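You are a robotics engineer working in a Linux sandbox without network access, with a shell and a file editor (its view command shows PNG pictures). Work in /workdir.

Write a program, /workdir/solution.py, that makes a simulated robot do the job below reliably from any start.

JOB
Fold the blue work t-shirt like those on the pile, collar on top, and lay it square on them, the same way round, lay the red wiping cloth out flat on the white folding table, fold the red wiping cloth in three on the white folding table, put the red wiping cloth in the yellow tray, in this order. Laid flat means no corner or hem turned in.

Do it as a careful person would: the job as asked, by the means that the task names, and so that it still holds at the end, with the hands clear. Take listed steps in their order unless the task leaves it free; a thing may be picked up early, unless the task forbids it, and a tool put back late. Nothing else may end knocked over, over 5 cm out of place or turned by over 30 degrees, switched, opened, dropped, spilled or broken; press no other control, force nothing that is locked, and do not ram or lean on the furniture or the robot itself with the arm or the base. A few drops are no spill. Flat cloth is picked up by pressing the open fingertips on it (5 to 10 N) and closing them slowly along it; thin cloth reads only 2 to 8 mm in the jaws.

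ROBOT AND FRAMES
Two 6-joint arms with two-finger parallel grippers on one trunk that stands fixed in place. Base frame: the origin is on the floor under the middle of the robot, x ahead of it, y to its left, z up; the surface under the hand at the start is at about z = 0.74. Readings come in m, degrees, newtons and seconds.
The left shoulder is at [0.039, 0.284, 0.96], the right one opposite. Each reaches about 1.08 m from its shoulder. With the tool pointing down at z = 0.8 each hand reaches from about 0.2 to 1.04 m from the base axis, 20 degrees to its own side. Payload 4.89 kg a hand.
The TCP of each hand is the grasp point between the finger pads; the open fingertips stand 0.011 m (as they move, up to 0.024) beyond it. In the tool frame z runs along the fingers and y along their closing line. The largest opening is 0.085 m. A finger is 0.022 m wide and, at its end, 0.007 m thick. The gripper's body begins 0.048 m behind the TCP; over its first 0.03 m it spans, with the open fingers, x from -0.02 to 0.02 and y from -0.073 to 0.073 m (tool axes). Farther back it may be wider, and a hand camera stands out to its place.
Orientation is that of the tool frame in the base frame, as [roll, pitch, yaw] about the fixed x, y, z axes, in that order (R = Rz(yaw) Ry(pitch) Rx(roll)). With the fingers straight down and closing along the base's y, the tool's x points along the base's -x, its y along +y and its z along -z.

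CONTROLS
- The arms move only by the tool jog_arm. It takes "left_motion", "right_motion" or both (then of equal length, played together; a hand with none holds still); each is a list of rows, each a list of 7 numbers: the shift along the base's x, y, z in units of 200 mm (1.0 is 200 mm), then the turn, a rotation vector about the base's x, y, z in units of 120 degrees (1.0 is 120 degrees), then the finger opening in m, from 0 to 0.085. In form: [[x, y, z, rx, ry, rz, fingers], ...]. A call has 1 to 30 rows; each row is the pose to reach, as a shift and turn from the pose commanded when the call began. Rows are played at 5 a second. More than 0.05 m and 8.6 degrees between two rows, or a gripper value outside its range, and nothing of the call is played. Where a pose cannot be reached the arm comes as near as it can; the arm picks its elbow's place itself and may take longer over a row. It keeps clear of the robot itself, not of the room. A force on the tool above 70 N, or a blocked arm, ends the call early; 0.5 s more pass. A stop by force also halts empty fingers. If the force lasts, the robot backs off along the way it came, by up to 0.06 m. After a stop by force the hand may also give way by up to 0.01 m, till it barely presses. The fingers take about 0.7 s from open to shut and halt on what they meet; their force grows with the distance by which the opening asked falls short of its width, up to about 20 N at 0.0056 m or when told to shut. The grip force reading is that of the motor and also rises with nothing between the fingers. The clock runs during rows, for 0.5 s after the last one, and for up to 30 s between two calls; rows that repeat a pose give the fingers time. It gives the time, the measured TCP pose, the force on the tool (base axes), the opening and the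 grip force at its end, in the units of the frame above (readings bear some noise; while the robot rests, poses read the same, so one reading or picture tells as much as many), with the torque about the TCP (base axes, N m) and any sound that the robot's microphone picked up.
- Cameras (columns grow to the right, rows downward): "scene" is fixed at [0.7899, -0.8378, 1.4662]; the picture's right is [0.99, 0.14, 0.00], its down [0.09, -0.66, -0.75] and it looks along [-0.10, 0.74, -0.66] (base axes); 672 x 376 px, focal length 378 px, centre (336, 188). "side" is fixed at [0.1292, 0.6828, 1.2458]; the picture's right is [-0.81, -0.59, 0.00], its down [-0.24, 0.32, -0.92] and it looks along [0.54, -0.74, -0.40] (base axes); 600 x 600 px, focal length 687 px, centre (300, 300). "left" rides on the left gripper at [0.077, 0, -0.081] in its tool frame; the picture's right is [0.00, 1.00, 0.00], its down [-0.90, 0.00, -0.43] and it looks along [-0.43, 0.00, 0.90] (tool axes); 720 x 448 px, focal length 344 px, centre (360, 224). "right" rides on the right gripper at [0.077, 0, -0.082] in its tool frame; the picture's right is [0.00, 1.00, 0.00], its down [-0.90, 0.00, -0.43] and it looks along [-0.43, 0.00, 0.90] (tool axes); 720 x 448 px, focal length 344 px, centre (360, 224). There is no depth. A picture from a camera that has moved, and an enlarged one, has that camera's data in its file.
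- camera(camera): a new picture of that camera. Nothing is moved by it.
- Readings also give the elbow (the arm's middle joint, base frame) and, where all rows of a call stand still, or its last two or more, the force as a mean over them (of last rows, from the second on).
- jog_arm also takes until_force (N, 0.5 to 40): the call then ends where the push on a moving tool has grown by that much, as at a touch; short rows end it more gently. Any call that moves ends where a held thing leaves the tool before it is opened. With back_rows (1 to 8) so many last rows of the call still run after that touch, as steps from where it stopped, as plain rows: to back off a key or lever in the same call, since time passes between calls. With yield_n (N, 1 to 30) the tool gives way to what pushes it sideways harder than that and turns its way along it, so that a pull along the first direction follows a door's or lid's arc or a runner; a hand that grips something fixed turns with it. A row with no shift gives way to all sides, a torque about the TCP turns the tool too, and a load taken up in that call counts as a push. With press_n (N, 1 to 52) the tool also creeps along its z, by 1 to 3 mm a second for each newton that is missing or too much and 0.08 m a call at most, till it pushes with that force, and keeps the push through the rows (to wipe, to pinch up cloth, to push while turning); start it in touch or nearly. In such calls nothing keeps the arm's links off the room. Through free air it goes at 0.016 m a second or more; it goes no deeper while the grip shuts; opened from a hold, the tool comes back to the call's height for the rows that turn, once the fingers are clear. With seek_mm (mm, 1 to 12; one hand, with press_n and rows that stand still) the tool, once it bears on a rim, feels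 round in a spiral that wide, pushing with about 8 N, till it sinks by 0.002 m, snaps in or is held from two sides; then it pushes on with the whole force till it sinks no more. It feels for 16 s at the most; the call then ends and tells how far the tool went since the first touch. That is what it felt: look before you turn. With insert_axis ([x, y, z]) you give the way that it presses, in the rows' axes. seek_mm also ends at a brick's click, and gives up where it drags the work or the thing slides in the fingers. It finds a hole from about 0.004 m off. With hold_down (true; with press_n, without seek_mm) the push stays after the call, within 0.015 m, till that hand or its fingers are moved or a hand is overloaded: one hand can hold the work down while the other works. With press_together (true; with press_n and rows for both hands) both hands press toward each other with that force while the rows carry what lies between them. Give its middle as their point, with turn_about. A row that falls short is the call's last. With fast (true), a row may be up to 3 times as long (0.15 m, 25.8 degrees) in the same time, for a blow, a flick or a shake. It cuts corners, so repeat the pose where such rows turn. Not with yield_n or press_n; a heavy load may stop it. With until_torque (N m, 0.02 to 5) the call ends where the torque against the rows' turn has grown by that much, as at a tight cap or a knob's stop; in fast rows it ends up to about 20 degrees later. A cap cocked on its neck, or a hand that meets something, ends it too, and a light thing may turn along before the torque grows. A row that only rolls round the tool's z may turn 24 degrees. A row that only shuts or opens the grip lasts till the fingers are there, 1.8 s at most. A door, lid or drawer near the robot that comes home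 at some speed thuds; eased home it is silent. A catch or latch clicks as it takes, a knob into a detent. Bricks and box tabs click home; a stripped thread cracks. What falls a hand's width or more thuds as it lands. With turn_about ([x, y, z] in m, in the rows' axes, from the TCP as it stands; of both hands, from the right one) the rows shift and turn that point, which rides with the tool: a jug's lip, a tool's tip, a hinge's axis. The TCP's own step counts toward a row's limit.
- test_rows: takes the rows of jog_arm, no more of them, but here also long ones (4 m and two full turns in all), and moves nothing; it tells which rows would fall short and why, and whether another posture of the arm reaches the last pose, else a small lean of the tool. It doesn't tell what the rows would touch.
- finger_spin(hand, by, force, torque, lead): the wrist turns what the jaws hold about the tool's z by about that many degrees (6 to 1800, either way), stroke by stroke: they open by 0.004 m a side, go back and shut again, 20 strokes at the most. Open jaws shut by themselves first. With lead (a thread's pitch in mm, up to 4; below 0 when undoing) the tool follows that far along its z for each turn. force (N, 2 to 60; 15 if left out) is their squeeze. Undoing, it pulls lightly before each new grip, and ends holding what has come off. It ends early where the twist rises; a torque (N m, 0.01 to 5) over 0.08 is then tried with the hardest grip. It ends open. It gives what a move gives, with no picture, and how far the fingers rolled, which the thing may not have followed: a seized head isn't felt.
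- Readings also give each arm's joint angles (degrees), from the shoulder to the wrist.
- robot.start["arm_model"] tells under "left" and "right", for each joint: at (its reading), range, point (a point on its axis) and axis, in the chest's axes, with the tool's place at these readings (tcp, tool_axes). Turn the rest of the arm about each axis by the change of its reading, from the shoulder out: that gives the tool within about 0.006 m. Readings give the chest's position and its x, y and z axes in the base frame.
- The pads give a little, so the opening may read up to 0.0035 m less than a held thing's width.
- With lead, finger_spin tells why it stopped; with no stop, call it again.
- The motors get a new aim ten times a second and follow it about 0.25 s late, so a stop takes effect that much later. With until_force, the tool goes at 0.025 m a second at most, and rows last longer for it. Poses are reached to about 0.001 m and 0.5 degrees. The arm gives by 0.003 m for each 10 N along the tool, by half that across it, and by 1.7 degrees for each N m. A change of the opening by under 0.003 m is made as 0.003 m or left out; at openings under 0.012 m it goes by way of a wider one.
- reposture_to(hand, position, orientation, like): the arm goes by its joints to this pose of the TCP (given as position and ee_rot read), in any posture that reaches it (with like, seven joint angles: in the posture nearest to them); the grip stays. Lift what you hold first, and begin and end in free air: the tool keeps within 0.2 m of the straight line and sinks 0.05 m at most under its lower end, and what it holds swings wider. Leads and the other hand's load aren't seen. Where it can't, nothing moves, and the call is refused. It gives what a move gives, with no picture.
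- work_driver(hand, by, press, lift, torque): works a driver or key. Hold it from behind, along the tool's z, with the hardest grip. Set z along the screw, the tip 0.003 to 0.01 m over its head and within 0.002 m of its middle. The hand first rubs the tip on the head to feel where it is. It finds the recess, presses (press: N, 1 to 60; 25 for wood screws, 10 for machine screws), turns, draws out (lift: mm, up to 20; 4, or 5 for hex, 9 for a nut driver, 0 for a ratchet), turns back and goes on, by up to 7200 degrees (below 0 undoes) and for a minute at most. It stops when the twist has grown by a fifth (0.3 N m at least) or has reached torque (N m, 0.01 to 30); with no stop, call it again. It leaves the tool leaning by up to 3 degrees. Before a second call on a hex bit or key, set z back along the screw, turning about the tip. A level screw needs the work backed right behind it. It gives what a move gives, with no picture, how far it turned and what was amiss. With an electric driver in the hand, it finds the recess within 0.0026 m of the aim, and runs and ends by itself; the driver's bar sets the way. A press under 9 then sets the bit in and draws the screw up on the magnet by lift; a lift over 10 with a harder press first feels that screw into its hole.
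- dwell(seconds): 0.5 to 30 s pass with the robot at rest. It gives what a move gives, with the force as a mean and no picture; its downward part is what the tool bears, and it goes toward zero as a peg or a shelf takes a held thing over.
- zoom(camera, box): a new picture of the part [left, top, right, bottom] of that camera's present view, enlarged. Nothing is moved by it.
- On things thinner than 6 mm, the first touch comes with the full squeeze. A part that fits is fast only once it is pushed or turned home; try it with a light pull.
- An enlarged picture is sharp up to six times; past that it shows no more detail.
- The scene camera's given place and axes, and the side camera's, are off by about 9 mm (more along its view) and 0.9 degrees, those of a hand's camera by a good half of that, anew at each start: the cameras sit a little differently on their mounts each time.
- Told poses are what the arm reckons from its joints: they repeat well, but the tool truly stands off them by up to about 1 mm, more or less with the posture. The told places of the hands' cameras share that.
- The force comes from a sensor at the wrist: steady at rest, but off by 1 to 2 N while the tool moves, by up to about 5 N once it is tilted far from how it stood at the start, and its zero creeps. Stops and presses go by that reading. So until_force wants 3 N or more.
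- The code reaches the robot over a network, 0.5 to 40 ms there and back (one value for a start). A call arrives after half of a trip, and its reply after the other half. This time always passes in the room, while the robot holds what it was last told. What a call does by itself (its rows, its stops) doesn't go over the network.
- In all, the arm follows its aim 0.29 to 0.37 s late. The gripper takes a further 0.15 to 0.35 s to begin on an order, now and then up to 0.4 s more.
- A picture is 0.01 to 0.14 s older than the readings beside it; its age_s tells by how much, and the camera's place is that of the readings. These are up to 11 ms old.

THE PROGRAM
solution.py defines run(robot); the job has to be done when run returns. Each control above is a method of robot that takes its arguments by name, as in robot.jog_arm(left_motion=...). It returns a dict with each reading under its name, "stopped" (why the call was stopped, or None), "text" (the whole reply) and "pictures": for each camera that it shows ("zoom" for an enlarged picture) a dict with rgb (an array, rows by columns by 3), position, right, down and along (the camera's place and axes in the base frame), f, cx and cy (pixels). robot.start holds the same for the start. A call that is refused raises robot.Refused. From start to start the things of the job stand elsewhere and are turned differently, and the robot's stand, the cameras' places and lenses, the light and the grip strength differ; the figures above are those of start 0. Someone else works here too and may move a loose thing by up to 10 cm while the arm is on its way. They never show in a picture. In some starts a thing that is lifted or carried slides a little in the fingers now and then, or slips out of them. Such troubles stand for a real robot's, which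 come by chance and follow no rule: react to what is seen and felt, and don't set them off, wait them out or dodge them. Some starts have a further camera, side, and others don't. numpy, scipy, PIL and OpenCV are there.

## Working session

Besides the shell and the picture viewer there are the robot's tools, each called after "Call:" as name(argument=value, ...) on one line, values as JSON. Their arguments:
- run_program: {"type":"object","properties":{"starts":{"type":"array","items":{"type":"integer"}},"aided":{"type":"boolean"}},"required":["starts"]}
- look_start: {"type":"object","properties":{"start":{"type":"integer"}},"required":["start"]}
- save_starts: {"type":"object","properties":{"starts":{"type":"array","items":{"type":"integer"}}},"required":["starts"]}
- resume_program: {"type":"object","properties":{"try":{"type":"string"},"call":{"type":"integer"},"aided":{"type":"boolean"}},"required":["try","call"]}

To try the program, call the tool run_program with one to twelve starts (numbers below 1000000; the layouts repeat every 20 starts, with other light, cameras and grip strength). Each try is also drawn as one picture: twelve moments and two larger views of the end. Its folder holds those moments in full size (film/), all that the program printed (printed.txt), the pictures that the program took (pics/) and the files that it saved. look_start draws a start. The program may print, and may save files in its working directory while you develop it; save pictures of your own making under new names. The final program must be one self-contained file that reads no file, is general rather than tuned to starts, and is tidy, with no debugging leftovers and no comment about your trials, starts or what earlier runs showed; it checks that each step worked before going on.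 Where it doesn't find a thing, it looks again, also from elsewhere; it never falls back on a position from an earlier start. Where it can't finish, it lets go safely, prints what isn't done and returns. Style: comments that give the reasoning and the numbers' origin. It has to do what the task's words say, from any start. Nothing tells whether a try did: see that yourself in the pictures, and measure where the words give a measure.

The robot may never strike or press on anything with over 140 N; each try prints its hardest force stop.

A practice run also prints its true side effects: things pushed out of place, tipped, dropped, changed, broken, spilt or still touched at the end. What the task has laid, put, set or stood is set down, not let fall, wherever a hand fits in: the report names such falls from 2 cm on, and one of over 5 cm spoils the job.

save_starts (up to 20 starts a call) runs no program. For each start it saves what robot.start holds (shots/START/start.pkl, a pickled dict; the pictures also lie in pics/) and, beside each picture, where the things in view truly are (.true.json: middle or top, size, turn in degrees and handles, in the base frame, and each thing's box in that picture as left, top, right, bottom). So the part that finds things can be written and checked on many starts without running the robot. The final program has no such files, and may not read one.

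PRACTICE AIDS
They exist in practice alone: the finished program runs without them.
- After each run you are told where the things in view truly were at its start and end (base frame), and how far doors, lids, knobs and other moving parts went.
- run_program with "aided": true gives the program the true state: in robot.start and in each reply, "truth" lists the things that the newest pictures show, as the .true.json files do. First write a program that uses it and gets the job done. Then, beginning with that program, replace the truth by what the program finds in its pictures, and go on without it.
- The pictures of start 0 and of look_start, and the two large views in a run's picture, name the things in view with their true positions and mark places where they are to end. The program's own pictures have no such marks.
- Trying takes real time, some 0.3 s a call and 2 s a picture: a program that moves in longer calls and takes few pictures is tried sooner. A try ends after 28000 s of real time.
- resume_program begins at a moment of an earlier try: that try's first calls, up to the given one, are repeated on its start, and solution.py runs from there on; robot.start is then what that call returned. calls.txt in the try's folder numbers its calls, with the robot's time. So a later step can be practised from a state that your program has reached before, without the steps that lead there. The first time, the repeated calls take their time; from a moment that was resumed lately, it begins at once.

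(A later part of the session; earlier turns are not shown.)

```bash
cd /workdir; sed -n 420,860p solution.py
```

```text
        Outline pixels of each view are carried over the table into the others, where a field of signed
        distances tells by how many pixels they miss the outline.
        """
        fields, outlines = [], []
        for view in views:
            blue = view.colour["blue"]
            field = ndimage.distance_transform_edt(blue) - ndimage.distance_transform_edt(~blue)
            fields.append(ndimage.gaussian_filter(field - 0.5 * np.sign(field), 1))
            inner = ndimage.binary_erosion(view.clear, iterations=6)
            pixels = np.argwhere((field == 1) & inner)[::6, ::-1].astype(float)
            outlines.append(pixels[flat[cell_of(view.points(pixels, 0.002, np.zeros(6)))]])

        def sample(image, pixels):
            return ndimage.map_coordinates(image, pixels.T[::-1], order=1)

        def carried(i, j, pixels, errors):
            error = dict(zip(HANDS, errors.reshape(2, 6)))
            return views[j].pixels(views[i].points(pixels, 0.002, error[views[i].hand]), error[views[j].hand])

        def misfit(errors, pairs):
            gaps = [sample(fields[j], carried(i, j, pixels, errors)) - sample(fields[i], pixels)
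                    for i, j, pixels in pairs]
            # The mounts are said to be off by about 5 mm and 0.5 degrees.
            return np.concatenate(gaps + [errors / np.tile([0.005] * 3 + [0.009] * 3, 2)])

        errors = np.zeros(12)
        for leeway in (20, 5):   # pixels: first what the given mounts allow, then only close matches
            pairs = []
            for i, j in np.argwhere(~np.eye(len(views), dtype=bool)):
                there = carried(i, j, outlines[i], errors)
                inner = ndimage.binary_erosion(views[j].clear, iterations=leeway)
                match = (sample(inner.astype(float), there) > 0.99) & (abs(sample(fields[j], there)) < leeway)
                pairs.append((i, j, outlines[i][match]))
            errors = least_squares(misfit, errors, args=(pairs,), loss="soft_l1", f_scale=leeway / 8,
                                   x_scale=0.005, max_nfev=20).x
        self.error = dict(zip(HANDS, errors.reshape(2, 6)))


def fit_box(mask, yaw=0.0, spread=20):
    """The smallest rectangle round the mask that is turned by at most `spread` from `yaw`."""
    points = MAP[mask & ~ndimage.binary_erosion(mask)]
    boxes = []
    # Percentiles, so that a stray thread of cells doesn't count.
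    for angle in yaw + np.arange(-spread, spread + 0.1, 0.25):
        frame = Frame((0, 0), angle)
        (u0, u1), (v0, v1) = (np.percentile(along, [2, 98]) for along in frame.local(points))
        boxes.append(Box(Frame(frame.place((u0 + u1) / 2, (v0 + v1) / 2), angle), u1 - u0 + CELL, v1 - v0 + CELL))
    return min(boxes, key=lambda box: box.length * box.width)


def garments(eyes, views, height):
    """The blue garments on the map with their prints filled in, and the middles of their yellow prints."""
    blue, _ = eyes.chart(views, "blue", height)
    yellow, _ = eyes.chart(views, "yellow", height)
    whole = opened(ndimage.binary_fill_holes(blue), 0.004)
    prints = [MAP[patch].mean(axis=0) for patch in patches(ndimage.binary_fill_holes(yellow & whole), 0.001)]
    return whole, prints


def mirrored(mask, frame):
    """The mask mirrored about the frame's u axis."""
    u, v = frame.local(MAP)
    return mask[cell_of(frame.origin + u[..., None] * frame.u - v[..., None] * frame.v)]


def find_flat_shirt(eyes, views):
    """The spread shirt's footprint and a frame on its middle line, with u toward the collar.

    The pile may touch the shirt, so the shirt is taken as what is symmetric about its own print.
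    """
    whole, prints = garments(eyes, views, 0.002)
    depth = ndimage.distance_transform_edt(whole) * CELL
    # A print on the pile is at most half the pile's width from its edge, the spread shirt's much more.
    prints = [middle for middle in prints if depth[cell_of(middle)] > 0.17]
    if not prints:
        return None
    middle = max(prints, key=lambda point: depth[cell_of(point)])
    points = MAP[whole][::17]   # a sample is enough to compare angles

    def symmetry(frame):
        u, v = frame.local(points)
        return whole[cell_of(frame.origin + np.outer(u, frame.u) - np.outer(v, frame.v))].sum()

    frame = max((Frame(middle, yaw) for yaw in np.arange(-45, 45, 0.25)), key=symmetry)
    # A spread t-shirt covers over 0.3 square metres, a folded one about 0.1.
    shirt = patches(opened(whole & grown(mirrored(whole, frame), 0.006), 0.01), 0.2)
    return (shirt[0], frame) if shirt else None


# ---------------------------------------------------------------------------- the shirt

FRINGE = 0.003      # a colour's outline falls about a pixel and half a cell inside the true edge
PILE_RIM = 0.03     # height of the pile's outline; seen from above, 1 cm of error is 2 % in size
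STACK_RIM = 0.05    # and with the new shirt on it
# Both hands can serve a pile that is this far ahead and no farther left: the right arm reaches over
# its far edge, and at its near edge the left hand stays clear of its own shoulder.
PILE_X, PILE_Y = 0.515, 0.38
RIGHT_REST = Pose(np.array([0.38, -0.28, TABLE + 0.25]), tool(), OPEN)


def survey(eyes, height):
    """Six views of the table, three from each camera, turned so that the mounts' errors show."""
    views = []
    for yaw, left, right in ((0, (0.48, 0.30), (0.48, -0.25)),
                             (80, (0.62, 0.45), (0.62, -0.08)),
                             (155, (0.74, 0.22), (0.72, -0.28))):
        views += eyes.look(left=eyes.viewpoint(left, height, -yaw, -15), right=eyes.viewpoint(right, height, yaw, -15))
    # Both wrists unwind again before the work.
    eyes.arms.move(left=eyes.viewpoint((0.6, 0.4), 0.56, -90), right=eyes.viewpoint((0.5, -0.25), 0.45, 60))
    return views


def find_pile(eyes, views, shirt=None, rim=PILE_RIM):
    """The pile's rectangle; `shirt` is a footprint to leave out."""
    whole, prints = garments(eyes, views, rim)
    if shirt is not None:
        whole &= ~shirt
    for patch in patches(opened(whole, 0.015), 0.05):
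        box = fit_box(patch)
        # A folded shirt is under 0.5 m long, a spread one isn't.
        if box.length < 0.5 and any(patch[cell_of(middle)] for middle in prints):
            return Box(box.frame, box.length + 2 * FRINGE, box.width + 2 * FRINGE)
    return None


def look_at_pile(eyes, near, shirt=None, rim=PILE_RIM):
    """The pile's rectangle from straight above, where its height doesn't shift it; else from a little aside."""
    for aside in (0, 0.05):
        views = eyes.look(left=eyes.viewpoint(near + [0, aside], 0.6, -90, -13))
        pile = find_pile(eyes, views, shirt, rim)
        if pile:
            return pile
    raise Unfinished("the pile can't be seen")


class Outline:
    """A shirt that lies along the frame's u axis, measured from its footprint."""

    def __init__(self, mask, frame):
        self.mask, self.frame = mask, frame
        self.u, self.v = frame.local(MAP[mask])
        self.hem = np.percentile(self.u, 0.5) - FRINGE
        self.top = self.u.max()

    def edge(self, side, u):
        """v of the left (side 1) or right (side -1) edge at u."""
        return side * (np.max(side * self.v[abs(self.u - u) < 0.01]) + FRINGE)

    def ends(self, v):
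        """u of the hem and of the shoulder on the lengthwise line at v."""
        line = self.u[abs(self.v - v) < 0.006]
        return line.min() - FRINGE, line.max() + FRINGE


def look_at_shirt(eyes, shirt, pile):
    """The shirt as it lies now; the frame's middle line runs through its print."""
    u, v = pile.frame.local(MAP)
    beside_pile = (abs(u) > pile.length / 2 + 0.015) | (abs(v) > pile.width / 2 + 0.015)
    for aside in (0.03, -0.07, 0.13):
        middle = shirt.frame.place((shirt.hem + shirt.top) / 2, aside)
        views = eyes.look(left=eyes.viewpoint(middle, 0.56, -90, -13), right=RIGHT_REST)[:1]
        whole, prints = garments(eyes, views, 0.004)
        for mask, middle in product(patches(opened(whole & beside_pile, 0.006), 0.1), prints):
            if mask[cell_of(middle)]:
                now = Outline(mask, Frame(middle, shirt.frame.yaw))
                return now
    raise Unfinished("the t-shirt can't be seen with its print on top")


def tuck_side(arms, shirt, side, near_v, far_v, draw=0.0):
    """Folds one side under, along the line from near_v at the hem to far_v at the shoulder.

    Both ends of the line are pinched, raised inward at 45 degrees till the flap hangs free, and
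    brought back the same way: the flap is laid down first and the body on it, so the print stays on
    top and the shirt never has to be turned over. Then the shirt is drawn outward by `draw`.
    """
    frame = shirt.frame
    # A few cm in from hem and shoulder, both fingers stand wholly on the cloth.
    near = at(frame.place(shirt.ends(near_v)[0] + 0.03, near_v), 0.005)
    far = at(frame.place(shirt.ends(far_v)[1] - 0.04, far_v), 0.005)
    along, outward = np.r_[frame.u, 0], side * np.r_[frame.v, 0]

    # The hands lean apart along the line and roll apart across it, so that the arms pass each other.
    def far_turn(roll):
        return tool(frame.yaw, 30, roll)

    def near_turn(roll):
        return tool(frame.yaw, -30, roll)

    def station(far_in, far_up, far_roll, near_in, near_up, near_roll):
        """Both hands moved inward and up, with the line between them kept taut by 4 mm of stretch."""
        a, b = far - far_in * outward + far_up * UP, near - near_in * outward + near_up * UP
        across = (a - b) - ((a - b) @ along) * along
        spare = np.sqrt((np.linalg.norm(far - near) + 0.004) ** 2 - across @ across) - (a - b) @ along
        return Pose(a + spare / 2 * along, far_turn(far_roll)), Pose(b - spare / 2 * along, near_turn(near_roll))

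    left, right = touching(far, far_turn(0), 0.05), touching(near, near_turn(0), 0.05)
    arms.move(left=[left._replace(tip=far + [-0.15, 0.05, 0.3]), Pose(), left._replace(tip=left.tip + 0.03 * UP)],
              right=[right._replace(tip=near + [0, -0.08, 0.06]), right._replace(tip=right.tip + 0.02 * UP), Pose()])
    arms.pinch(left=left, right=right)
    far[2], near[2] = arms.tip("left")[2], arms.tip("right")[2]
    # The flap is 0.23 m wide at the sleeve and 0.11 m at the hem.
    way = [station(0.02, 0.04, -10, 0.015, 0.03, 20),
           station(0.08, 0.10, -25, 0.06, 0.07, 45),
           station(0.21, 0.23, -30, 0.14, 0.15, 45),
           station(0.08, 0.10, -30, 0.07, 0.075, 45 if side < 0 else 25)]
    last_rolls = (-10, 25) if side < 0 else (-25, 0)
    way.append(station(0.02, 0.02, last_rolls[0], 0.02, 0.02, last_rolls[1]))
    # Leaning forward, the far hand reaches 1.02 m from its shoulder's axis.
    while draw > 0 and np.linalg.norm((far + (draw - 0.02) * outward)[:2] - SHOULDERS["left"]) > 1.02:
        draw -= 0.005
    if draw > 0.005:
        way.append(station(0.02 - draw, 0.02, last_rolls[0], 0.02 - draw, 0.02, last_rolls[1]))
    arms.move(step=0.04, left=[pair[0] for pair in way], right=[pair[1] for pair in way])
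    far, near = arms.tip("left"), arms.tip("right")
    # The fingers open just enough to free the crease, and leave it outward and up.
    loose = [Pose(gap=0.035)] * 2
    arms.move(left=loose + [Pose(far + 0.02 * outward - 0.04 * along + 0.08 * UP), Pose(far + [-0.1, 0.03, 0.2])],
              right=loose + [Pose(near + 0.01 * outward + 0.035 * UP), Pose(near + [0, -0.15, 0.1])])


def fold_side(arms, eyes, shirt, pile, side, near_v, far_v, draw):
    """Tucks one side under, again if its sleeve still sticks out. Returns the shirt as it lies then."""
    for _ in range(3):
        try:
            tuck_side(arms, shirt, side, near_v, far_v, draw)
        except Interrupted:
            arms.let_go()
        shirt = look_at_shirt(eyes, shirt, pile)
        if (side * shirt.v).max() < side * near_v + 0.04:   # unfolded, the sleeve stands out by 0.22 m
            return shirt
    raise Unfinished("a side of the t-shirt doesn't stay folded under")


def draw_pile(arms, eyes, pile, goal, shirt):
    """Slides the pile to `goal` with the open fingertips pressed on it. Returns it and its height."""
    height = None
    for _ in range(4):
        shift = goal - pile.frame.origin
        # It may fall short on the side away from the shirt, but not come nearer to it.
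        if height and abs(shift[0]) < 0.02 and -0.015 < shift[1] < 0.03:
            break
        over = touching(at(pile.frame.origin + 0.1 * shift, (height or 0.05) + 0.012), tool(-90), OPEN)
        arms.move(left=[over._replace(tip=over.tip + 0.06 * UP), over])
        arms.move(feel=dict(until_force=5), left=Pose(over.tip - 0.05 * UP))
        # Pressed with 12 N the pile holds to the fingertips better than to the table.
        arms.move(feel=dict(press_n=12), left=[Pose()] * 3)
        height = arms.tip("left")[2] - touching(at(goal, 0), tool(-90), OPEN).tip[2] + 0.002
        arms.move(step=0.02, feel=dict(press_n=12), left=[Pose(arms.tip("left") + np.r_[shift, 0]), Pose()])
        arms.move(left=Pose(arms.tip("left") + 0.04 * UP))
        pile = look_at_pile(eyes, goal, grown(shirt.mask, 0.004))
    return pile, height


def lay_on_pile(arms, strip, pile, height):
    """Lifts the strip by its middle, so that it hangs doubled, and lays it on the pile toward the robot."""
    frame = strip.frame
    fold = strip.top - pile.length - 0.002
    middle = (strip.edge(1, fold) + strip.edge(-1, fold)) / 2
    # Each hand holds the middle of its half of the line, where the flaps lie beneath: so it gets all layers.
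    spread = (strip.edge(1, fold) - strip.edge(-1, fold)) / 2 - 0.071
    grips = {"left": touching(at(frame.place(fold, middle + spread), 0.009), tool(frame.yaw - 90, 15), 0.06),
             "right": touching(at(frame.place(fold, middle - spread), 0.009), tool(frame.yaw + 90, 30), 0.06)}
    arms.move(**{hand: [pose._replace(tip=pose.tip + 0.12 * UP), pose._replace(tip=pose.tip + 0.03 * UP)]
                 for hand, pose in grips.items()})
    arms.pinch(**grips)
    sides = {hand: frame.local(arms.tip(hand)[:2])[1] - middle for hand in HANDS}

    def station(base, u, v, up, roll):
        # The right hand points forward as it rises: only so does its arm reach that far.
        return (Pose(at(base.place(u, v + sides["left"] + 0.002), up), tool(base.yaw - 90, 15)),
                Pose(at(base.place(u, v + sides["right"] - 0.002), up), tool(base.yaw + 90, 30 + roll / 6, -roll)))

    # The hands rise toward the collar as far as they reach, then cross to the pile with the shirt hanging free.
    far = pile.length / 2 + 0.012
    ahead = min(0.2, 0.76 - frame.place(fold, 0)[0])
    way = [station(frame, fold + 0.01, middle, 0.04, 0),
           station(frame, fold + ahead, middle, 0.37, 45),
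           station(frame, fold + ahead, middle, height + pile.length + 0.02, 55),
           station(pile.frame, far, 0, height + pile.length + 0.02, 68)]
    arms.move(step=0.04, left=[pair[0] for pair in way], right=[pair[1] for pair in way])
    # The collar touches down at the pile's far edge; then the hands come back as far as they sink.
    way = [station(pile.frame, far, 0, height + pile.length - 0.005, 68),
           station(pile.frame, far - 0.04, 0, height + pile.length - 0.055, 60),
           station(pile.frame, far - 0.2, 0, height + pile.length - 0.2, 27),
           station(pile.frame, -pile.length / 2 + 0.022, 0, height + 0.022, 0)]
    arms.move(step=0.04, left=[pair[0] for pair in way], right=[pair[1] for pair in way])
    back = np.r_[-0.015 * pile.frame.u, 0.08]
    arms.move(**{hand: [Pose(gap=0.035)] * 2 + [Pose(arms.tip(hand) + 0.005 * UP), Pose(arms.tip(hand) + back)]
                 for hand in HANDS})
    arms.move(right=RIGHT_REST, left=Pose(arms.tip("left") + [0.1, 0, 0.1]))


def shows_pleat(eyes, pile):
    """Whether the left camera, over the pile, sees a shadow line down the chest between collar and print."""
    view = eyes.shoot("left")
    # The band from 0.03 to 0.08 m beyond the middle is plain cloth; a pleat may cross it at a slant.
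    u, v = np.meshgrid(np.arange(0.03, 0.08, 0.002), np.arange(-0.095, 0.095, 0.001), indexing="ij")
    steps = []
    for slant in (-0.3, -0.15, 0, 0.15, 0.3):
        band = pile.frame.place(u[..., None], (v + slant * (u - u.mean()))[..., None])
        pixels = view.pixels(np.dstack([band, np.full(u.shape, TABLE + STACK_RIM)]), eyes.error["left"])
        shade = np.log(np.median(ndimage.map_coordinates(view.light, pixels.T[::-1], order=1), axis=1))
        steps.append(abs(shade[8:] - shade[:-8]).max())
    # Within 8 mm the knit's own stripes change the light by about 10 %, a pleat by up to a half.
    return max(steps) > 0.15


def smooth_chest(arms, pile, height):
    """Lays both hands' fingertips on the top shirt's chest and draws them apart.

    The stroke is short: once the cloth between them is taut, it would drag the collar askew.
    """
    turns = {"left": tool(pile.frame.yaw - 90, 15), "right": tool(pile.frame.yaw + 90, 45)}   # 45: to reach
    over = [{hand: touching(at(pile.frame.place(0.09, side * 0.085), height + up), turns[hand], OPEN)
             for hand, side in SIDES.items()} for up in (0.12, 0.03, 0.013)]
    arms.follow(*over[:2])
    arms.follow(over[2], step=0.02)
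    arms.move(feel=LIGHTLY, left=SETTLE, right=SETTLE)
    arms.move(step=0.005, feel=LIGHTLY,
              **{hand: Pose(arms.tip(hand) + np.r_[side * 0.012 * pile.frame.v, 0]) for hand, side in SIDES.items()})
    arms.lift_off(*HANDS)
    arms.move(right=RIGHT_REST)


def look_and_smooth(arms, eyes, pile, height):
    """Strokes out a pleat that the collar half fell in as it hung. Returns the outline of the stack."""
    for strokes_left in range(4, -1, -1):
        stack = look_at_pile(eyes, pile.frame.origin, rim=STACK_RIM)
        if not (strokes_left and shows_pleat(eyes, pile)):
            break
        try:
            smooth_chest(arms, pile, height)
        except Interrupted:
            arms.let_go()
            arms.move(right=RIGHT_REST)
    return stack


def sticks_out(stack, pile):
    """How far the outline of the `stack` stands out over that of the `pile` it was before."""
    u, v = pile.frame.local(stack.frame.origin)
    return max(abs(u) + (stack.length - pile.length) / 2, abs(v) + (stack.width - pile.width) / 2)


def push_pile(arms, pile, yaw, distance):
    """Pushes the pile along the heading `yaw` with the open fingertips against its foot."""
    ahead = heading(yaw)
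    reach = abs(ahead @ pile.frame.u) * pile.length / 2 + abs(ahead @ pile.frame.v) * pile.width / 2
    # Leaning 15 degrees, the fingers touch only the bottom shirt, and the camera stands over the pile.
    turn = tool(yaw % 360 - 180, -15)
    start = touching(at(pile.frame.origin - (reach + 0.045) * ahead, 0.005), turn, OPEN)
    end = start.tip + np.r_[(distance + 0.045 - 0.011) * ahead, 0]   # 0.011: half a finger's width
    arms.move(left=[start._replace(tip=start.tip + 0.12 * UP), start])
    arms.move(step=0.02, left=Pose(end))
    arms.move(left=[Pose(end - np.r_[0.025 * ahead, 0]), Pose(end + np.r_[-0.04 * ahead, 0.12])])


def return_pile(arms, eyes, pile, stack, home):
    """Pushes the pile back to the frame `home`, to half of the 5 cm allowed.

    `stack` is its outline with the new shirt on it; the pile moves as that outline does.
    """
    for _ in range(3):
        start = pile.frame.origin
        for yaw in (home.yaw + 180, home.yaw + 90):
            distance = (home.origin - pile.frame.origin) @ heading(yaw)
            if distance > 0.015:
                push_pile(arms, pile, yaw, distance)
                pile = pile._replace(frame=Frame(pile.frame.origin + distance * heading(yaw), home.yaw))
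        before, stack = stack, look_at_pile(eyes, pile.frame.origin, rim=STACK_RIM)
        pile = pile._replace(frame=Frame(start + stack.frame.origin - before.frame.origin, home.yaw))
        if np.linalg.norm(pile.frame.origin - home.origin) < 0.025:
            return
    print("The pile isn't quite back in its place.")


def find_shirt_and_pile(eyes):
    """Surveys the table and finds the cameras' errors on the spread shirt. Returns it, the pile and the views."""
    for height in (0.56, 0.52):
        views = survey(eyes, height)
        found = find_flat_shirt(eyes, views)
        if found:
            # Only the spread shirt's outline lies in the table's plane: the pile's is left out.
            others = opened(garments(eyes, views, 0.002)[0] & ~grown(found[0], 0.01), 0.02)
            eyes.calibrate(views, grown(found[0], 0.03) & ~grown(others, 0.04))
            found = find_flat_shirt(eyes, views)
        pile = found and find_pile(eyes, views, found[0])
        if pile:
            return Outline(*found), look_at_pile(eyes, pile.frame.origin, grown(found[0], 0.004)), views
    raise Unfinished("the spread t-shirt and its pile can't be seen")


def fold_shirt(arms, eyes, shirt, pile):
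    """Folds the shirt to the pile's size and lays it on the pile. Tells whether it lies square there."""
    half = pile.width / 2 - 0.001
    # The first fold also draws the shirt to the right, so that the pile finds room within both hands' reach.
    draw = np.clip(shirt.frame.origin[1] + 2 * half + 0.05 - PILE_Y, 0.03, 0.12)
    # The few mm on the pinch lines make up for how far each end of a fold rolls as it is set down.
    shirt = fold_side(arms, eyes, shirt, pile, -1, -half + 0.005, -half + 0.0095, draw)
    shirt = fold_side(arms, eyes, shirt, pile, 1, half, half - 0.005, 0.02)
    pile = look_at_pile(eyes, pile.frame.origin, grown(shirt.mask, 0.004))
    home = pile.frame
    for tries_left in (2, 1, 0):
        # 0.02 m from the strip's left edge, the pile is as near to the right hand as it can come.
        beside = MAP[shirt.mask & (abs(MAP_X - PILE_X) < pile.length / 2), 1].max() + half + 0.02
        pile, height = draw_pile(arms, eyes, pile, np.array([max(PILE_X, home.origin[0]), beside]), shirt)
        try:
            lay_on_pile(arms, shirt, pile, height)
            break
        except Interrupted:
            arms.let_go()
            # Only a strip that still lies at its full length can be taken again.
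            length, shirt = shirt.top - shirt.hem, look_at_shirt(eyes, shirt, pile)
            if not tries_left or shirt.top - shirt.hem < length - 0.03:
                raise Unfinished("the t-shirt doesn't stay in the fingers") from None
    stack = look_and_smooth(arms, eyes, pile, height)
    square = sticks_out(stack, pile) < 0.025   # what a neat fold may be off by
    return_pile(arms, eyes, pile, stack, home)
    return square


# ---------------------------------------------------------------------------- the wiping cloth

# A pointed place on an outline, `run` along it: `inward` halves its angle, `doubt` is 0 for a clean right angle,
# and `blunt` is how much of its tip is missing.
Corner = namedtuple("Corner", "point run inward doubt blunt")
# `blocked` marks the cells near the tray and the pile.
Cloth = namedtuple("Cloth", "mask box girth corners blocked")
NIP = 0.06          # the opening from which a corner is pinched
INSET = 0.04        # a grip this far along the hem leaves the corner's tip free, so it isn't creased
FULL_AREA = 0.0765  # the outline of the cloth, 0.295 by 0.26 m, when it is spread out
NEARLY_OPEN = 0.95  # a hem turned in takes 6 % of that area and more, so above this share only tips can be wrong
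TRAY_RIM, TRAY_FLOOR = 0.03, 0.004   # heights of a shallow plastic tray


def outline_of(eyes, view, colour, height):
    """The outline of the picture's largest patch of this colour, as points 1 mm apart on the table."""
    contours, _ = cv2.findContours(view.colour[colour].astype(np.uint8), cv2.RETR_EXTERNAL, cv2.CHAIN_APPROX_NONE)
    pixels = ndimage.gaussian_filter1d(max(contours, key=cv2.contourArea)[:, 0].astype(float), 1, axis=0, mode="wrap")
    points = view.points(np.r_[pixels, pixels[:1]], height, eyes.error[view.hand])[:, :2]
```

```bash
cd /workdir; sed -n 860,1260p solution.py
```

```text
    points = view.points(np.r_[pixels, pixels[:1]], height, eyes.error[view.hand])[:, :2]
    run = np.r_[0, np.cumsum(np.linalg.norm(np.diff(points, axis=0), axis=1))]
    return np.column_stack([np.interp(np.arange(0, run[-1], 0.001), run, column) for column in points.T])


def sides_of(outline, k, near, far):
    """Lines through the outline from `near` to `far` mm to either side of its k-th point.

    Returns where they meet, their bearings from there, and how far the outline strays from them.
    """
    middles, directions, bend = [], [], 0
    for way in (1, -1):
        side = outline[(k + way * np.arange(near, far)) % len(outline)]
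        middles.append(side.mean(axis=0))
        _, spread, axes = np.linalg.svd(side - middles[-1])
        directions.append(axes[0] * np.sign(axes[0] @ (side[-1] - side[0])))
        bend += spread[1] / np.sqrt(len(side))
    apex = middles[0] + directions[0] * np.linalg.lstsq(np.transpose(directions), middles[1] - middles[0])[0][0]
    return apex, [bearing(direction) for direction in directions], bend


def corners_of(outline):
    """The outline's pointed places, those most like a corner of the cloth first.

    A corner has two straight sides at a right angle; where a fold sticks out, it is rounded.
    The sides are tried close to the point and, for a corner whose very tip is turned in, farther off.
    """
    corners = []
    for near, far in ((4, 26), (22, 60)):   # mm along the outline
        reach = (near + far) // 2
        sharp = (bearing((np.roll(outline, reach, axis=0) - outline).T)
                 - bearing((np.roll(outline, -reach, axis=0) - outline).T)) % 360
        for k in np.flatnonzero((sharp == ndimage.minimum_filter1d(sharp, 31, mode="wrap")) & (sharp < 135)):
            apex, (first, second), bend = sides_of(outline, k, near, far)
            angle = (second - first) % 360
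            missing = np.linalg.norm(apex - outline[k])
            # Straight sides stray by about 0.3 mm in the picture, those of a fold by 1 mm and more.
            doubt = bend / 0.0005 + abs(angle - 90) / 12 + max(missing - 0.003, 0) / 0.008
            blunt = np.linalg.norm(outline - sides_of(outline, k, 25, 65)[0], axis=1).min()
            corners.append(Corner(apex if missing < 0.022 else outline[k], k / 1000,
                                  heading(first + angle / 2), doubt, blunt))
    corners.sort(key=lambda corner: corner.doubt)
    return [corner for k, corner in enumerate(corners)
            if all(np.linalg.norm(corner.point - better.point) > 0.025 for better in corners[:k])]


def hem_toward(corner, point):
    """Which of the corner's hems runs toward the point, 1 left or -1 right of `inward`, and its miss in degrees."""
    off = wrapped(bearing(point - corner.point) - bearing(corner.inward))
    return np.sign(off), abs(abs(off) - 45)


def shortfall(corner, box):
    """How far the cloth stays behind the corner of its rectangle here."""
    u, v = box.frame.local(corner.point)
    return corner.blunt + np.hypot(box.length / 2 - abs(u), box.width / 2 - abs(v))


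def best_hem(cloth, near):
    """The two corners, the left one first, that a hem most likely joins; None if there are none.

    A fold along a hem looks like a hem, so long ones are preferred, and those `near` where a true one was laid.
    Once only tips are wrong, the most pointed pair is taken: a grip would crease a turned tip for good.
    """
    pairs = []
    for left, right in combinations(sorted(cloth.corners, key=lambda corner: -corner.point[1]), 2):
        (way, miss), (back, miss_back) = hem_toward(left, right.point), hem_toward(right, left.point)
        length, run = np.linalg.norm(left.point - right.point), abs(left.run - right.run)
        detour = min(run, cloth.girth - run) / length - 1
        # Each term is 1 for a fault that a true hem lying in gentle waves may still show.
        doubt = left.doubt + right.doubt + (miss + miss_back) / 15 + detour / 0.15
        # The arms pass each other only if the hem lies more across than along the robot's view.
        usable = (left.point[1] - right.point[1] > 0.7 * length
                  and reaches("left", left.point) and reaches("right", right.point))
        if way != back and length > 0.18 and doubt < 10 and usable:
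            if openness(cloth) > NEARLY_OPEN:
                fault = max(shortfall(corner, cloth.box) for corner in (left, right)) / 0.002
            else:
                fault = np.linalg.norm((left.point + right.point) / 2 - near) / 0.06
            pairs.append((doubt + fault - length / 0.04, (left, right)))
    return min(pairs, key=lambda pair: pair[0])[1] if pairs else None


def look_at_cloth(eyes, near):
    """The wiping cloth as it lies now; corners within a finger's room of tray or pile are left out."""
    mask, view = eyes.find("red", near, 0.003, "the wiping cloth")
    box = fit_box(mask, 0, 45)
    outline = outline_of(eyes, view, "red", 0.003)
    things = eyes.chart([view], "yellow", TRAY_RIM)[0] | eyes.chart([view], "blue", PILE_RIM)[0]
    blocked = grown(opened(things, 0.01), 0.035)
    corners = [corner for corner in corners_of(outline) if not blocked[cell_of(corner.point)]]
    return Cloth(mask, box, len(outline) / 1000, corners, blocked)


def fill(cloth):
    """The share of its rectangle that the cloth covers."""
    return area(cloth.mask) / (cloth.box.length * cloth.box.width)


def reaches(hand, point):
    """Whether the hand, pointing down, gets to this place on the table with some room to move."""
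    return 0.3 < np.linalg.norm(point - SHOULDERS[hand]) < 0.885


def rest(hand, spot):
    """A pose beside the work at `spot`, out of the other hand's way and view."""
    return Pose(at([0.5, spot[1] + 0.34 * SIDES[hand]], 0.25), tool(-45 * SIDES[hand]), OPEN)


def abreast(frame, u, half, up, gap=None, tilt=0.0, lean=0.0):
    """Both hands on the cross line at u, `half` to either side of the axis, closing along u.

    With `gap` the open fingertips are at the height `up`. With `tilt` the hands lean toward +u,
    the fingertips trailing; with `lean` they lean apart.
    """
    swing = Rotation.from_rotvec(tilt * np.r_[frame.v, 0], degrees=True)
    poses = {hand: Pose(at(frame.place(u, side * half), up), swing * tool(frame.yaw - 90, side * lean))
             for hand, side in SIDES.items()}
    return poses if gap is None else {hand: touching(pose.tip, pose.turn, gap) for hand, pose in poses.items()}


def corner_grip(hand, corner, hem, lean=15, inset=INSET):
    """The pose that pinches a corner across one of its hems: 1 is the hem to the left of `inward`.

    The outer finger stands just off the hem, so that only the hem's edge is gathered.
    """
    along = Frame(corner.point, bearing(corner.inward) + 45 * hem)
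    turn = tool(along.yaw, lean)
    if abs(wrist_yaw(hand, turn)) > 140:
        turn = tool(along.yaw + 180, -lean)
    return touching(at(along.place(inset, -hem * (NIP / 2 - 0.003)), 0.007), turn, NIP)


def drop_corners(arms, *hands):
    """Opens the hands just over the table, and lifts them once the fingers have had their time."""
    arms.move(**{hand: [Pose(gap=NIP)] * 4 + [Pose(arms.tip(hand) + 0.02 * UP), Pose(arms.tip(hand) + 0.1 * UP)]
                 for hand in hands})


def fetch(arms, cloth, spot):
    """Lifts the cloth with one hand from wherever it lies, the tray included, and lays it trailing at `spot`."""
    # The point farthest from the outline is surely cloth, and is clear of a tray's walls.
    point = MAP.reshape(-1, 2)[np.argmax(ndimage.distance_transform_edt(cloth.mask))]
    hand, other = ("right", "left") if point[1] < spot[1] + 0.1 else HANDS
    arms.move(**{other: rest(other, spot + [0, 0.1 * SIDES[other]])})
    grip = touching(at(point, TRAY_FLOOR + 0.008), tool(), NIP)   # a heap that stands higher gives way
    arms.pinch_from_above(**{hand: grip})
    arms.move(**{hand: [Pose(grip.tip + 0.08 * UP), Pose(at((point + spot) / 2 - [0.05, 0], 0.27)),
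                        Pose(at(spot - [0, 0.1], 0.25)), Pose(at(spot + [0, 0.03], 0.02))]})
    drop_corners(arms, hand)


def draw_out(arms, eyes, corner, spot, hang):
    """Draws the cloth out by one corner, so that a second one trails beside it, and takes that too.

    With `hang` the cloth is first lifted till it hangs free, which opens what a pull leaves folded.
    Returns what lay_out needs to know of the hold.
    """
    arms.move(right=rest("right", np.minimum(spot, corner.point)))
    grip = corner_grip("left", corner, 1, 0, 0.03)
    arms.pinch_from_above(left=grip)
    goal = spot + [0, 0.14]
    if hang:
        way = [Pose(at(0.8 * corner.point + 0.2 * goal, 0.15)), Pose(at(goal - [0, 0.33], 0.3), tool(-45, 15)),
               Pose(at(goal - [0, 0.08], 0.04), tool(-45))]
    else:
        way = [Pose(grip.tip + np.r_[-0.03 * corner.inward, 0.04]), Pose(at(goal - [0, 0.02], 0.04), tool(-45))]
    # In the end the hand leans to the left, out of the other one's view.
    arms.move(left=way + [Pose(at(goal, 0.04), tool(0, 0, -25) * tool().inv() * tool(-45))])
    missed = []
    for _ in range(2):
        others = [other for other in look_at_cloth(eyes, goal - [0, 0.2]).corners
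                  if np.linalg.norm(other.point - goal) > 0.12 and reaches("right", other.point)]
        if not others:
            break
        # The cloth trails as a fan. The two next corners lie on its sides, the opposite one inside it.
        fan = [bearing(goal - other.point) for other in others]
        second = others[np.argmin([other.doubt + min(ray - min(fan), max(fan) - ray) / 3
                                   + sum(9 * (np.linalg.norm(other.point - point) < 0.03) for point in missed)
                                   for other, ray in zip(others, fan)])]
        body = hem_toward(second, goal)[0]
        try:
            arms.pinch_from_above(right=corner_grip("right", second, body, 15, 0.03))
            return body, tool(-90 if body < 0 else 0)
        except Interrupted:
            missed.append(second.point)
            drop_corners(arms, "right")
    raise Interrupted("no second corner could be taken")


def take_hem(arms, left, right):
    """Pinches the two corners of a hem. Returns what lay_out needs to know of the hold."""
    body = hem_toward(right, left.point)[0]
    inset = np.clip((np.linalg.norm(left.point - right.point) - 0.16) / 2, 0.02, INSET)   # 0.16: room for both hands
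    arms.pinch_from_above(left=corner_grip("left", left, -body, inset=inset),
                          right=corner_grip("right", right, body, inset=inset))
    return body, tool(-90, 15)


def lay_out(arms, spot, body, left_turn, slack, wipe=True):
    """Lifts the cloth by the two corners held and lays it out round `spot`.

    `body` is 1 if the cloth is to trail beyond the hands, -1 if before them. A hem that may be
    `slack` is first drawn taut.
    """
    apart = max(np.linalg.norm((arms.tip("left") - arms.tip("right"))[:2]) + 0.003, 0.14)
    turns = {"left": left_turn, "right": tool(90, 15)}

    def station(ahead, up, apart, gap=None):
        # High up and far out, the hands reach only if they point forward.
        forward = Rotation.from_euler("y", -80 * up * (body > 0), degrees=True)
        return {hand: Pose(at(spot + [body * ahead, side * apart / 2], up), forward * turns[hand], gap)
                for hand, side in SIDES.items()}

    # The cloth is about 0.3 m square: at 0.31 m it hangs clear of the table.
    arms.follow({hand: Pose(arms.tip(hand) + 0.1 * UP) for hand in HANDS}, station(0.17, 0.31, apart))
    # A taut hem pulls the wrists toward each other by more than their readings drift.
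    if slack and abs(arms.reading["left_wrist_force"][1] - arms.reading["right_wrist_force"][1]) < 5:
        arms.follow(station(0.17, 0.31, 0.4), step=0.004, feel=dict(until_force=4))
        apart = arms.tip("left")[1] - arms.tip("right")[1] - 0.006   # 0.006: what the arms ran on after the stop
    # The free hem touches down; then the hands come back farther than they sink, which draws it out straight.
    way = ((0.17, 0.3), (0.15, 0.23), (-0.13, 0.04), (-0.16, 0.035), (-0.155, 0.01))
    arms.follow(*[station(ahead, up, apart) for ahead, up in way], step=0.04)
    # Barely open and just over the table, the fingers wipe the pinched ridge out over the hem.
    if wipe:
        arms.follow(*[station(ahead, up, apart, gap) for ahead, up, gap in (
            (-0.155, 0.006, 0.014), (-0.157, 0.004, 0.014), (-0.157, 0.004, 0.014), (-0.18, 0.004, 0.02),
            (-0.215, 0.003, 0.04))], step=0.01)
    drop_corners(arms, *HANDS)


def smooth_out(arms, eyes, cloth, yaw, spot):
    """Slides the cloth along a heading by fingertips on its leading edge: what is turned under behind rolls out."""
    frame = Frame(MAP[cloth.mask].mean(axis=0), yaw)
    u, v = frame.local(MAP[cloth.mask])
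    # The open fingertips are 0.08 m apart; both are to stand 0.02 m or more inside the edge.
    start = frame.place(min(u[abs(v - finger) < 0.005].max(initial=0) for finger in (0.04, -0.04)) - 0.02, 0)
    # A fold rolls out in twice its width.
    shifts = [length * frame.u for length in (0.12, 0.08, 0.04)]
    shift = next((shift for shift in shifts if not cloth.blocked[cell_of(MAP[cloth.mask] + shift)].any()), None)
    if shift is None:
        return cloth
    hand, other = sorted(HANDS, key=lambda hand: np.linalg.norm(start + shift - SHOULDERS[hand]))
    turn = min((tool(frame.yaw + back) for back in (0, 180)), key=lambda turn: abs(wrist_yaw(hand, turn)))
    grip = touching(at(start, 0.006), turn, OPEN)
    arms.move(**{other: rest(other, spot), hand: [Pose()] * (hand == "left") + from_above(grip)})
    arms.move(step=0.025, **{hand: grip})
    arms.move(feel=LIGHTLY, **{hand: SETTLE})
    arms.move(step=0.02, feel=LIGHTLY, **{hand: Pose(arms.tip(hand) + np.r_[shift, 0])})
    arms.move(**{hand: [Pose(arms.tip(hand) + up * UP) for up in (0.02, 0.1)] + [rest(hand, spot)] * (hand == "left")})
    return look_at_cloth(eyes, frame.origin + shift)


def brush_corners(arms, eyes, cloth, end, spot):
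    """Strokes the shut fingertips outward over the far (end 1) or near (-1) corners, if one may be turned up."""
    if all(u != end for u, _ in bad_corners(cloth)):
        return cloth
    box, strokes = cloth.box, {}
    for hand, side in SIDES.items():
        corner = box.frame.place(end * box.length / 2, side * box.width / 2)
        out = Frame(corner, box.frame.yaw + bearing((end, side)))
        if cloth.blocked[cell_of(out.place(0.04, 0))]:
            return cloth
        turn = tool((out.yaw + 90) % 180 - 90)
        # At 3 mm the tips graze one layer and catch a second one.
        strokes[hand] = [Pose(at(out.place(along, 0), up), turn, 0.0)
                         for along, up in ((-0.07, 0.09), (-0.07, 0.03), (-0.07, 0.003), (0.04, 0.003), (0.04, 0.1))]
    for part, step in ((slice(2), ROW_STEP), (slice(2, 4), 0.015), (slice(4, 5), ROW_STEP)):
        arms.move(step, **{hand: stroke[part] for hand, stroke in strokes.items()})
    arms.move(left=rest("left", spot))
    return look_at_cloth(eyes, box.frame.origin)


def slide_round(arms, eyes, cloth, turn, goal):
    """Turns the spread cloth by `turn` degrees and brings it to `goal`, with both hands' fingertips laid on it."""
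    middle = MAP[cloth.mask].mean(axis=0)

    def station(share, up):
        return abreast(Frame(middle + share * (goal - middle), (share - 0.5) * turn), 0, 0.1, up, OPEN, lean=8)

    grips = station(0, 0.006)
    arms.move(**{hand: from_above(grip) for hand, grip in grips.items()})
    arms.move(step=0.025, **grips)
    arms.move(feel=LIGHTLY, left=SETTLE, right=SETTLE)
    # The way is laid at the height at which the fingertips met the cloth.
    up = 0.006 + np.mean([arms.tip(hand)[2] - grips[hand].tip[2] for hand in HANDS])
    arms.follow(*[station(share, up) for share in np.linspace(0, 1, 16)[1:]], step=0.025, feel=LIGHTLY)
    arms.lift_off(*HANDS)
    arms.move(left=rest("left", goal))
    return look_at_cloth(eyes, goal)


def openness(cloth):
    """The share of its full area that the cloth shows."""
    return area(cloth.mask) / FULL_AREA


def bad_corners(cloth, strict=True):
    """The corners of the cloth's rectangle, as signs of u and v, at which no clean corner shows."""
    box = cloth.box
    # Blur and wavy hems take up to 7 mm off a tip that lies flat; a curled tip lacks more.
    doubt, blunt = (2.4, 0.0085) if strict else (3.0, 0.012)
    clean = [corner.point for corner in cloth.corners if corner.doubt < doubt and corner.blunt < blunt]
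    return [(u, v) for u in (1, -1) for v in (1, -1) if not any(
        np.linalg.norm(point - box.frame.place(u * box.length / 2, v * box.width / 2)) < 0.015 for point in clean)]


def is_flat(cloth, strict=True):
    """Whether the cloth shows its full area, with a clean corner in all four corners of its rectangle.

    The camera measures the area to about 2 %.
    """
    return openness(cloth) > (0.975 if strict else 0.96) and fill(cloth) > 0.955 and not bad_corners(cloth, strict)


def has_lengthwise_fold(cloth):
    """Whether the cloth has its whole length ahead but is too narrow: either end hem holds the fold then."""
    return fill(cloth) > 0.7 and cloth.box.length > 0.275 and cloth.box.width < 0.25


def touch_up(arms, eyes, cloth, spot, yaws, brush):
    """Smooths a laid cloth along its own axes till it is flat; with `brush`, tips left over are brushed."""
    for yaw in yaws:
        if openness(cloth) < 0.65:   # still doubled: only another lay helps
            return cloth
        cloth = smooth_out(arms, eyes, cloth, cloth.box.frame.yaw + yaw, spot)
        if is_flat(cloth):
            return cloth
    for end in (1, -1):
        if brush and openness(cloth) > NEARLY_OPEN:
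            cloth = brush_corners(arms, eyes, cloth, end, spot)
    return cloth


def flatten_cloth(arms, eyes, cloth, spot):
    """Lays the cloth out again and again till it is flat. Returns it as it lies in the end.

    A lay opens the trailing hem for sure, but can't open a fold that is caught in a grip.
    """
    trailing, shares, remedies = 0, [], cycle(("flip", "turn"))
    for number in range(16):
        # What so many lays haven't changed is a crease's rounding, not a corner turned in.
        if is_flat(cloth, strict=number <= 8):
            break
        folded, remedy = openness(cloth) < 0.7, None
        # Two lays, one from either end, have brought nothing: folds are caught in the grips, or creased.
        if (len(shares) > 2 and shares[-1] < shares[-3] + 0.02
                or folded and len(shares) > 1 and abs(shares[-1] - shares[-2]) < 0.01):
            remedy, shares = "hang" if folded else next(remedies), []
        elif has_lengthwise_fold(cloth) or not folded and not best_hem(cloth, spot):
            remedy = "turn"
        try:
            if remedy == "turn":   # so that the side hems are taken next
                cloth = slide_round(arms, eyes, cloth, np.copysign(90, cloth.box.frame.yaw) - cloth.box.frame.yaw, spot)
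                trailing = 0
            # The hem that trailed in the last lay is the next to be taken, so that every corner gets its turn.
            pair = None if remedy == "hang" else best_hem(cloth, cloth.box.frame.origin + [0.14 * trailing, 0])
            corners = [corner for corner in cloth.corners[:3] if reaches("left", corner.point)]
            if pair or corners:
                trailing, turn = take_hem(arms, *pair) if pair else draw_out(arms, eyes, corners[0], spot, number > 0)
                # Trailing the other way, the cloth comes to lie on its other face, with the creases on top.
                flipped = bool(remedy == "flip" and pair)
                trailing *= -1 if flipped else 1
                before = openness(cloth)
                lay_out(arms, spot, trailing, turn, slack=before < 0.9, wipe=not flipped)
                arms.move(left=rest("left", spot))
                cloth = look_at_cloth(eyes, spot - [0.03 * trailing, 0])
                if flipped and before > NEARLY_OPEN:
                    cloth = brush_corners(arms, eyes, cloth, trailing, spot)
                yaws = [90 - 90 * trailing] * (not flipped) + [90, -90]
                cloth = touch_up(arms, eyes, cloth, spot, yaws, brush=number > 0)
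                shares.append(openness(cloth))
                continue
            fetch(arms, cloth, spot)
        except Interrupted:
            arms.let_go()
            shares.append(openness(cloth))
        arms.move(left=rest("left", spot))
        cloth = look_at_cloth(eyes, spot)
    return cloth


def square_up(arms, eyes, cloth, spot):
    """Slides the flat cloth to `spot` with its long sides pointing ahead, so that it is folded across them."""
    for _ in range(3):
        box = cloth.box
        turn = -box.frame.yaw + np.copysign(90, box.frame.yaw) * (box.length < box.width)
        if abs(turn) < 5 and np.linalg.norm(box.frame.origin - spot) < 0.035:
            break
        cloth = slide_round(arms, eyes, cloth, turn, spot)
    return cloth


# ---------------------------------------------------------------------------- folding it and putting it away

def fold_in_three(arms, box):
    """Folds the flat cloth like a Z: its far third is carried over the middle one onto the near one."""
    frame, half = box.frame, box.width / 2 - 0.042
    third = (box.length + 2 * FRINGE) / 3
    # The upper crease is pinched a little less than a third from the far hem: the ridge takes up the rest.
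    arms.pinch_from_above(**abreast(frame, box.length / 2 - (box.length + box.width) / 6 - 0.001, half, 0.005, 0.05))
```

```bash
cd /workdir; sed -n 1260,1441p solution.py
```

```text
    arms.pinch_from_above(**abreast(frame, box.length / 2 - (box.length + box.width) / 6 - 0.001, half, 0.005, 0.05))
    # The pinched line swings round the lower crease. It is 0.024 m short of a third away from it,
    # since that much of the middle layer is inside the fingers; leaning, they lay this ridge down too.
    crease, radius = -third / 2 + 0.008, third - 0.024
    arc = ((0.7, 0.5 * radius, 0), (0, 0.85 * radius, -12), (-0.65, 0.6 * radius, -23), (-0.9, 0.018, -35))
    arms.follow(*[abreast(frame, crease + ahead * radius, half + 0.001, up, tilt=tilt) for ahead, up, tilt in arc],
                step=0.02)
    # The fingers leave along their own line, so as not to lift the crease.
    out = {hand: arms.tip(hand) - 0.04 * arms.turn(hand).apply(UP) for hand in HANDS}
    arms.move(**{hand: [Pose(gap=0.035)] * 3 + [Pose(out[hand]), Pose(out[hand] + 0.08 * UP)] for hand in HANDS})


def is_third(strip, flat, least_fill):
    """Whether the strip is rectangular, as long as the flat cloth was wide and about a third as deep."""
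    depth, width = sorted(strip.box[1:])
    # The depth's limits tell it from a cloth folded in four (0.25) or in two (0.5).
    return fill(strip) > least_fill and abs(width - flat.width) < 0.025 and 0.29 < depth / flat.length < 0.45


def look_at_tray(eyes, near):
    """The tray's rim as a rectangle whose length points ahead or to the left."""
    box = fit_box(eyes.find("yellow", near, TRAY_RIM, "the tray")[0], 45, 90)
    if box.length < box.width:
        box = Box(Frame(box.frame.origin, box.frame.yaw + 90), box.width, box.length)
    box = box._replace(frame=Frame(box.frame.origin, (box.frame.yaw + 45) % 180 - 45))
    return box


def slide_tray(arms, eyes, tray, goal):
    """Takes the tray by the middle of a long wall and slides it to `goal`. Returns it as it is seen then."""
    for _ in range(4):
        shift = goal - tray.frame.origin
        if np.linalg.norm(shift) < 0.02:
            return tray
        # The narrow opening keeps the inner finger off a cloth in the tray.
        grip = touching(at(tray.frame.place(0, tray.width / 2 - 0.002), TRAY_RIM / 2), tool(tray.frame.yaw), 0.026)
        arms.move(right=from_above(grip))
        arms.move(feel=dict(until_force=5), right=grip)
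        if arms.tip("right")[2] < grip.tip[2] + 0.004:   # else a finger has landed on the rim
            arms.move(right=[Pose(gap=0), Pose()])
        if arms.holds("right"):
            with suppress(Interrupted):
                arms.move(step=0.025, right=[Pose(arms.tip("right") + np.r_[shift, 0]), Pose()])
        arms.move(right=[Pose(gap=0.026), Pose(), Pose(arms.tip("right") + 0.1 * UP)])
        tray = look_at_tray(eyes, tray.frame.origin + arms.tip("right")[:2] - grip.tip[:2])
    raise Unfinished("the tray can't be slid")


def dock_for(tray, strip):
    """Where both hands reach into the tray: to the strip's right if the tray points ahead, else beyond the strip."""
    clear = 0.03 + sum(abs(box.frame.u) * box.length / 2 + abs(box.frame.v) * box.width / 2 for box in (tray, strip))
    # The left hand's reach sets the limits: 0.68 m ahead beside the strip, 0.1 m right of the middle beyond it.
    if tray.frame.yaw < 45:
        return np.array([min(tray.frame.origin[0], 0.68), strip.frame.origin[1] - clear[1]])
    return np.array([strip.frame.origin[0] + clear[0], -0.1])


def pinch_strip(arms, frame, edge, half, gap):
    """Pinches all three layers of the strip at u = edge, with the outer fingers on the table beyond it.

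    Those fingers push the lower crease up with the top layer. So that they don't ride over it, the
    hands shut in five stages and tilt ever more: the inner fingers stand 2.5 mm higher, on the layers.
    """
    closing = {hand: [] for hand in HANDS}
    for left_open in np.linspace(gap, 0, 6)[1:]:
        for hand, pose in abreast(frame, edge, half, 0, tilt=np.degrees(0.0025 / (left_open + 2 * FINGER))).items():
            closing[hand] += [Pose(turn=pose.turn), Pose(gap=left_open)]
    # Three layers, doubled, read 6 to 10 mm; the top one alone reads 4 mm at most.
    arms.pinch_from_above(closing, 0.0045, **abreast(frame, edge, half, 0.008, gap, tilt=2))


def lay_in_tray(arms, strip, tray):
    """Lifts the strip by its far edge, lets it hang and draws it out along the tray's floor."""
    frame, half, gap = strip.frame, strip.width / 2 - INSET, 0.065
    depth = strip.length + 2 * FRINGE
    edge = depth / 2 + 0.006 - gap / 2   # the outer fingers come down 6 mm off the strip
    pinch_strip(arms, frame, edge, half, gap)
    turned = tray.frame.yaw < 45
    goal = Frame(tray.frame.origin, tray.frame.yaw + (90 if turned else -90))
    goal = Frame(goal.place(-0.016, 0), goal.yaw)   # the ridge in the fingers unfolds by that much

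    def station(place, u, up, gap=None):
        # One behind the other, the hands lean apart to let the arms pass.
        return abreast(place, u, half + 0.001, up, gap, lean=8 * turned)

    way = [Frame(frame.origin + share * (goal.origin - frame.origin), frame.yaw + share * (goal.yaw - frame.yaw))
           for share in (0.25, 0.5, 0.75, 1)]
    # It is carried 0.02 m clear of the rim, and its lower edge is set down where it is to stay.
    start, hanging = -depth / 2 + 0.015, depth + 0.006 - gap + TRAY_FLOOR
    arms.follow(station(frame, edge - 0.02, 0.04), station(frame, -0.03, depth + 0.04),
                *[station(place, start, depth + TRAY_RIM + 0.02) for place in way], step=0.03)
    arms.follow(station(goal, start, hanging + 0.02), station(goal, start + 0.025, hanging - 0.005),
                station(goal, edge - 0.01, 0.03 + TRAY_FLOOR), station(goal, edge, 0.012 + TRAY_FLOOR), step=0.02)
    # The fingers ease outward as they open, just above the floor, so that the ridge spreads again.
    arms.follow(*[station(goal, edge + 0.015 * share, 0.012 + TRAY_FLOOR, gap * share)
                  for share in np.linspace(0.25, 1, 6)])
    arms.lift_off(*HANDS)


def is_inside(cloth, tray):
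    """Whether all of the cloth lies within the tray's rim."""
    u, v = tray.frame.local(MAP[cloth.mask])
    return abs(u).max() < tray.length / 2 and abs(v).max() < tray.width / 2


def put_in_tray(arms, eyes, strip, tray, spot):
    """Only both hands keep the fold, and the left one can't reach the tray: so it is slid near, then back."""
    tray = look_at_tray(eyes, tray.frame.origin)
    home = tray.frame.origin
    tray = slide_tray(arms, eyes, tray, dock_for(tray, strip))
    try:
        lay_in_tray(arms, look_at_cloth(eyes, strip.frame.origin).box, tray)
    except Interrupted:
        arms.let_go()
    arms.move(left=rest("left", spot))
    return slide_tray(arms, eyes, look_at_tray(eyes, tray.frame.origin), home)


def tidy_cloth(arms, eyes, cloth_near, tray_near, spot, done):
    """Lays the cloth flat, folds it and puts it in the tray; starts over where the fold doesn't come out or last."""
    tray = look_at_tray(eyes, tray_near)
    cloth = look_at_cloth(eyes, cloth_near)
    for tries_left in (2, 1, 0):
        done -= {FOLD_CLOTH, INTO_TRAY}
        cloth = flatten_cloth(arms, eyes, cloth, spot)
        if is_flat(cloth, strict=False):
            done.add(LAY_FLAT)
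        elif openness(cloth) < 0.9:
            raise Unfinished("the wiping cloth doesn't come open")
        try:
            # From 0.06 m left of the middle on, the left hand also reaches a tray that stands beside the cloth.
            cloth = square_up(arms, eyes, cloth, np.array([spot[0], max(spot[1], 0.06)]))
            if tries_left and openness(cloth) < 0.94:   # a hem has turned in on the way
                continue
            fold_in_three(arms, cloth.box)
        except Interrupted:
            arms.let_go()
        arms.move(left=rest("left", spot))
        flat = cloth.box
        cloth = look_at_cloth(eyes, flat.frame.place(-flat.length / 3, 0))
        # A straight strip fills 95 % of its rectangle, one with a wavy end 90 %, a rumpled one under 85 %.
        if not is_third(cloth, flat, 0.88 if tries_left else 0.85):
            continue
        done.add(FOLD_CLOTH)
        tray = put_in_tray(arms, eyes, cloth.box, tray, spot)
        cloth = look_at_cloth(eyes, tray.frame.origin)
        if is_inside(cloth, tray):
            done.add(INTO_TRAY)
            if is_third(cloth, flat, 0.85):
                return
        done.discard(FOLD_CLOTH)


# ---------------------------------------------------------------------------- the job

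def first_guess(eyes, views, colour, otherwise):
    """Where to look first for a thing of this colour: where the survey showed it."""
    found = patches(opened(eyes.chart(views, colour, 0.02)[0], 0.01), 0.008)
    return MAP[found[0]].mean(axis=0) if found else otherwise


def run(robot):
    """Does the steps in their order and prints those that it couldn't do."""
    arms = Arms(robot)
    eyes = Eyes(arms)
    done = set()
    try:
        shirt, pile, views = find_shirt_and_pile(eyes)
        if fold_shirt(arms, eyes, shirt, pile):
            done.add(FOLD_SHIRT)
        # Where the shirt's body lay, the table is free now; both hands work best straight ahead.
        x, y = shirt.frame.origin
        spot = np.array([max(0.55, x - 0.232), np.clip(0, y - 0.15, y + 0.05)])
        cloth_near, tray_near = (first_guess(eyes, views, colour, spot) for colour in ("red", "yellow"))
        tidy_cloth(arms, eyes, cloth_near, tray_near, spot, done)
    except (Unfinished, Interrupted, robot.Refused, ValueError) as trouble:   # ValueError: nothing there to measure
        print("Stopped:", trouble)
        with suppress(Interrupted, robot.Refused):
            arms.let_go()
    for step in STEPS:
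        if step not in done:
            print("Not done:", step)
```

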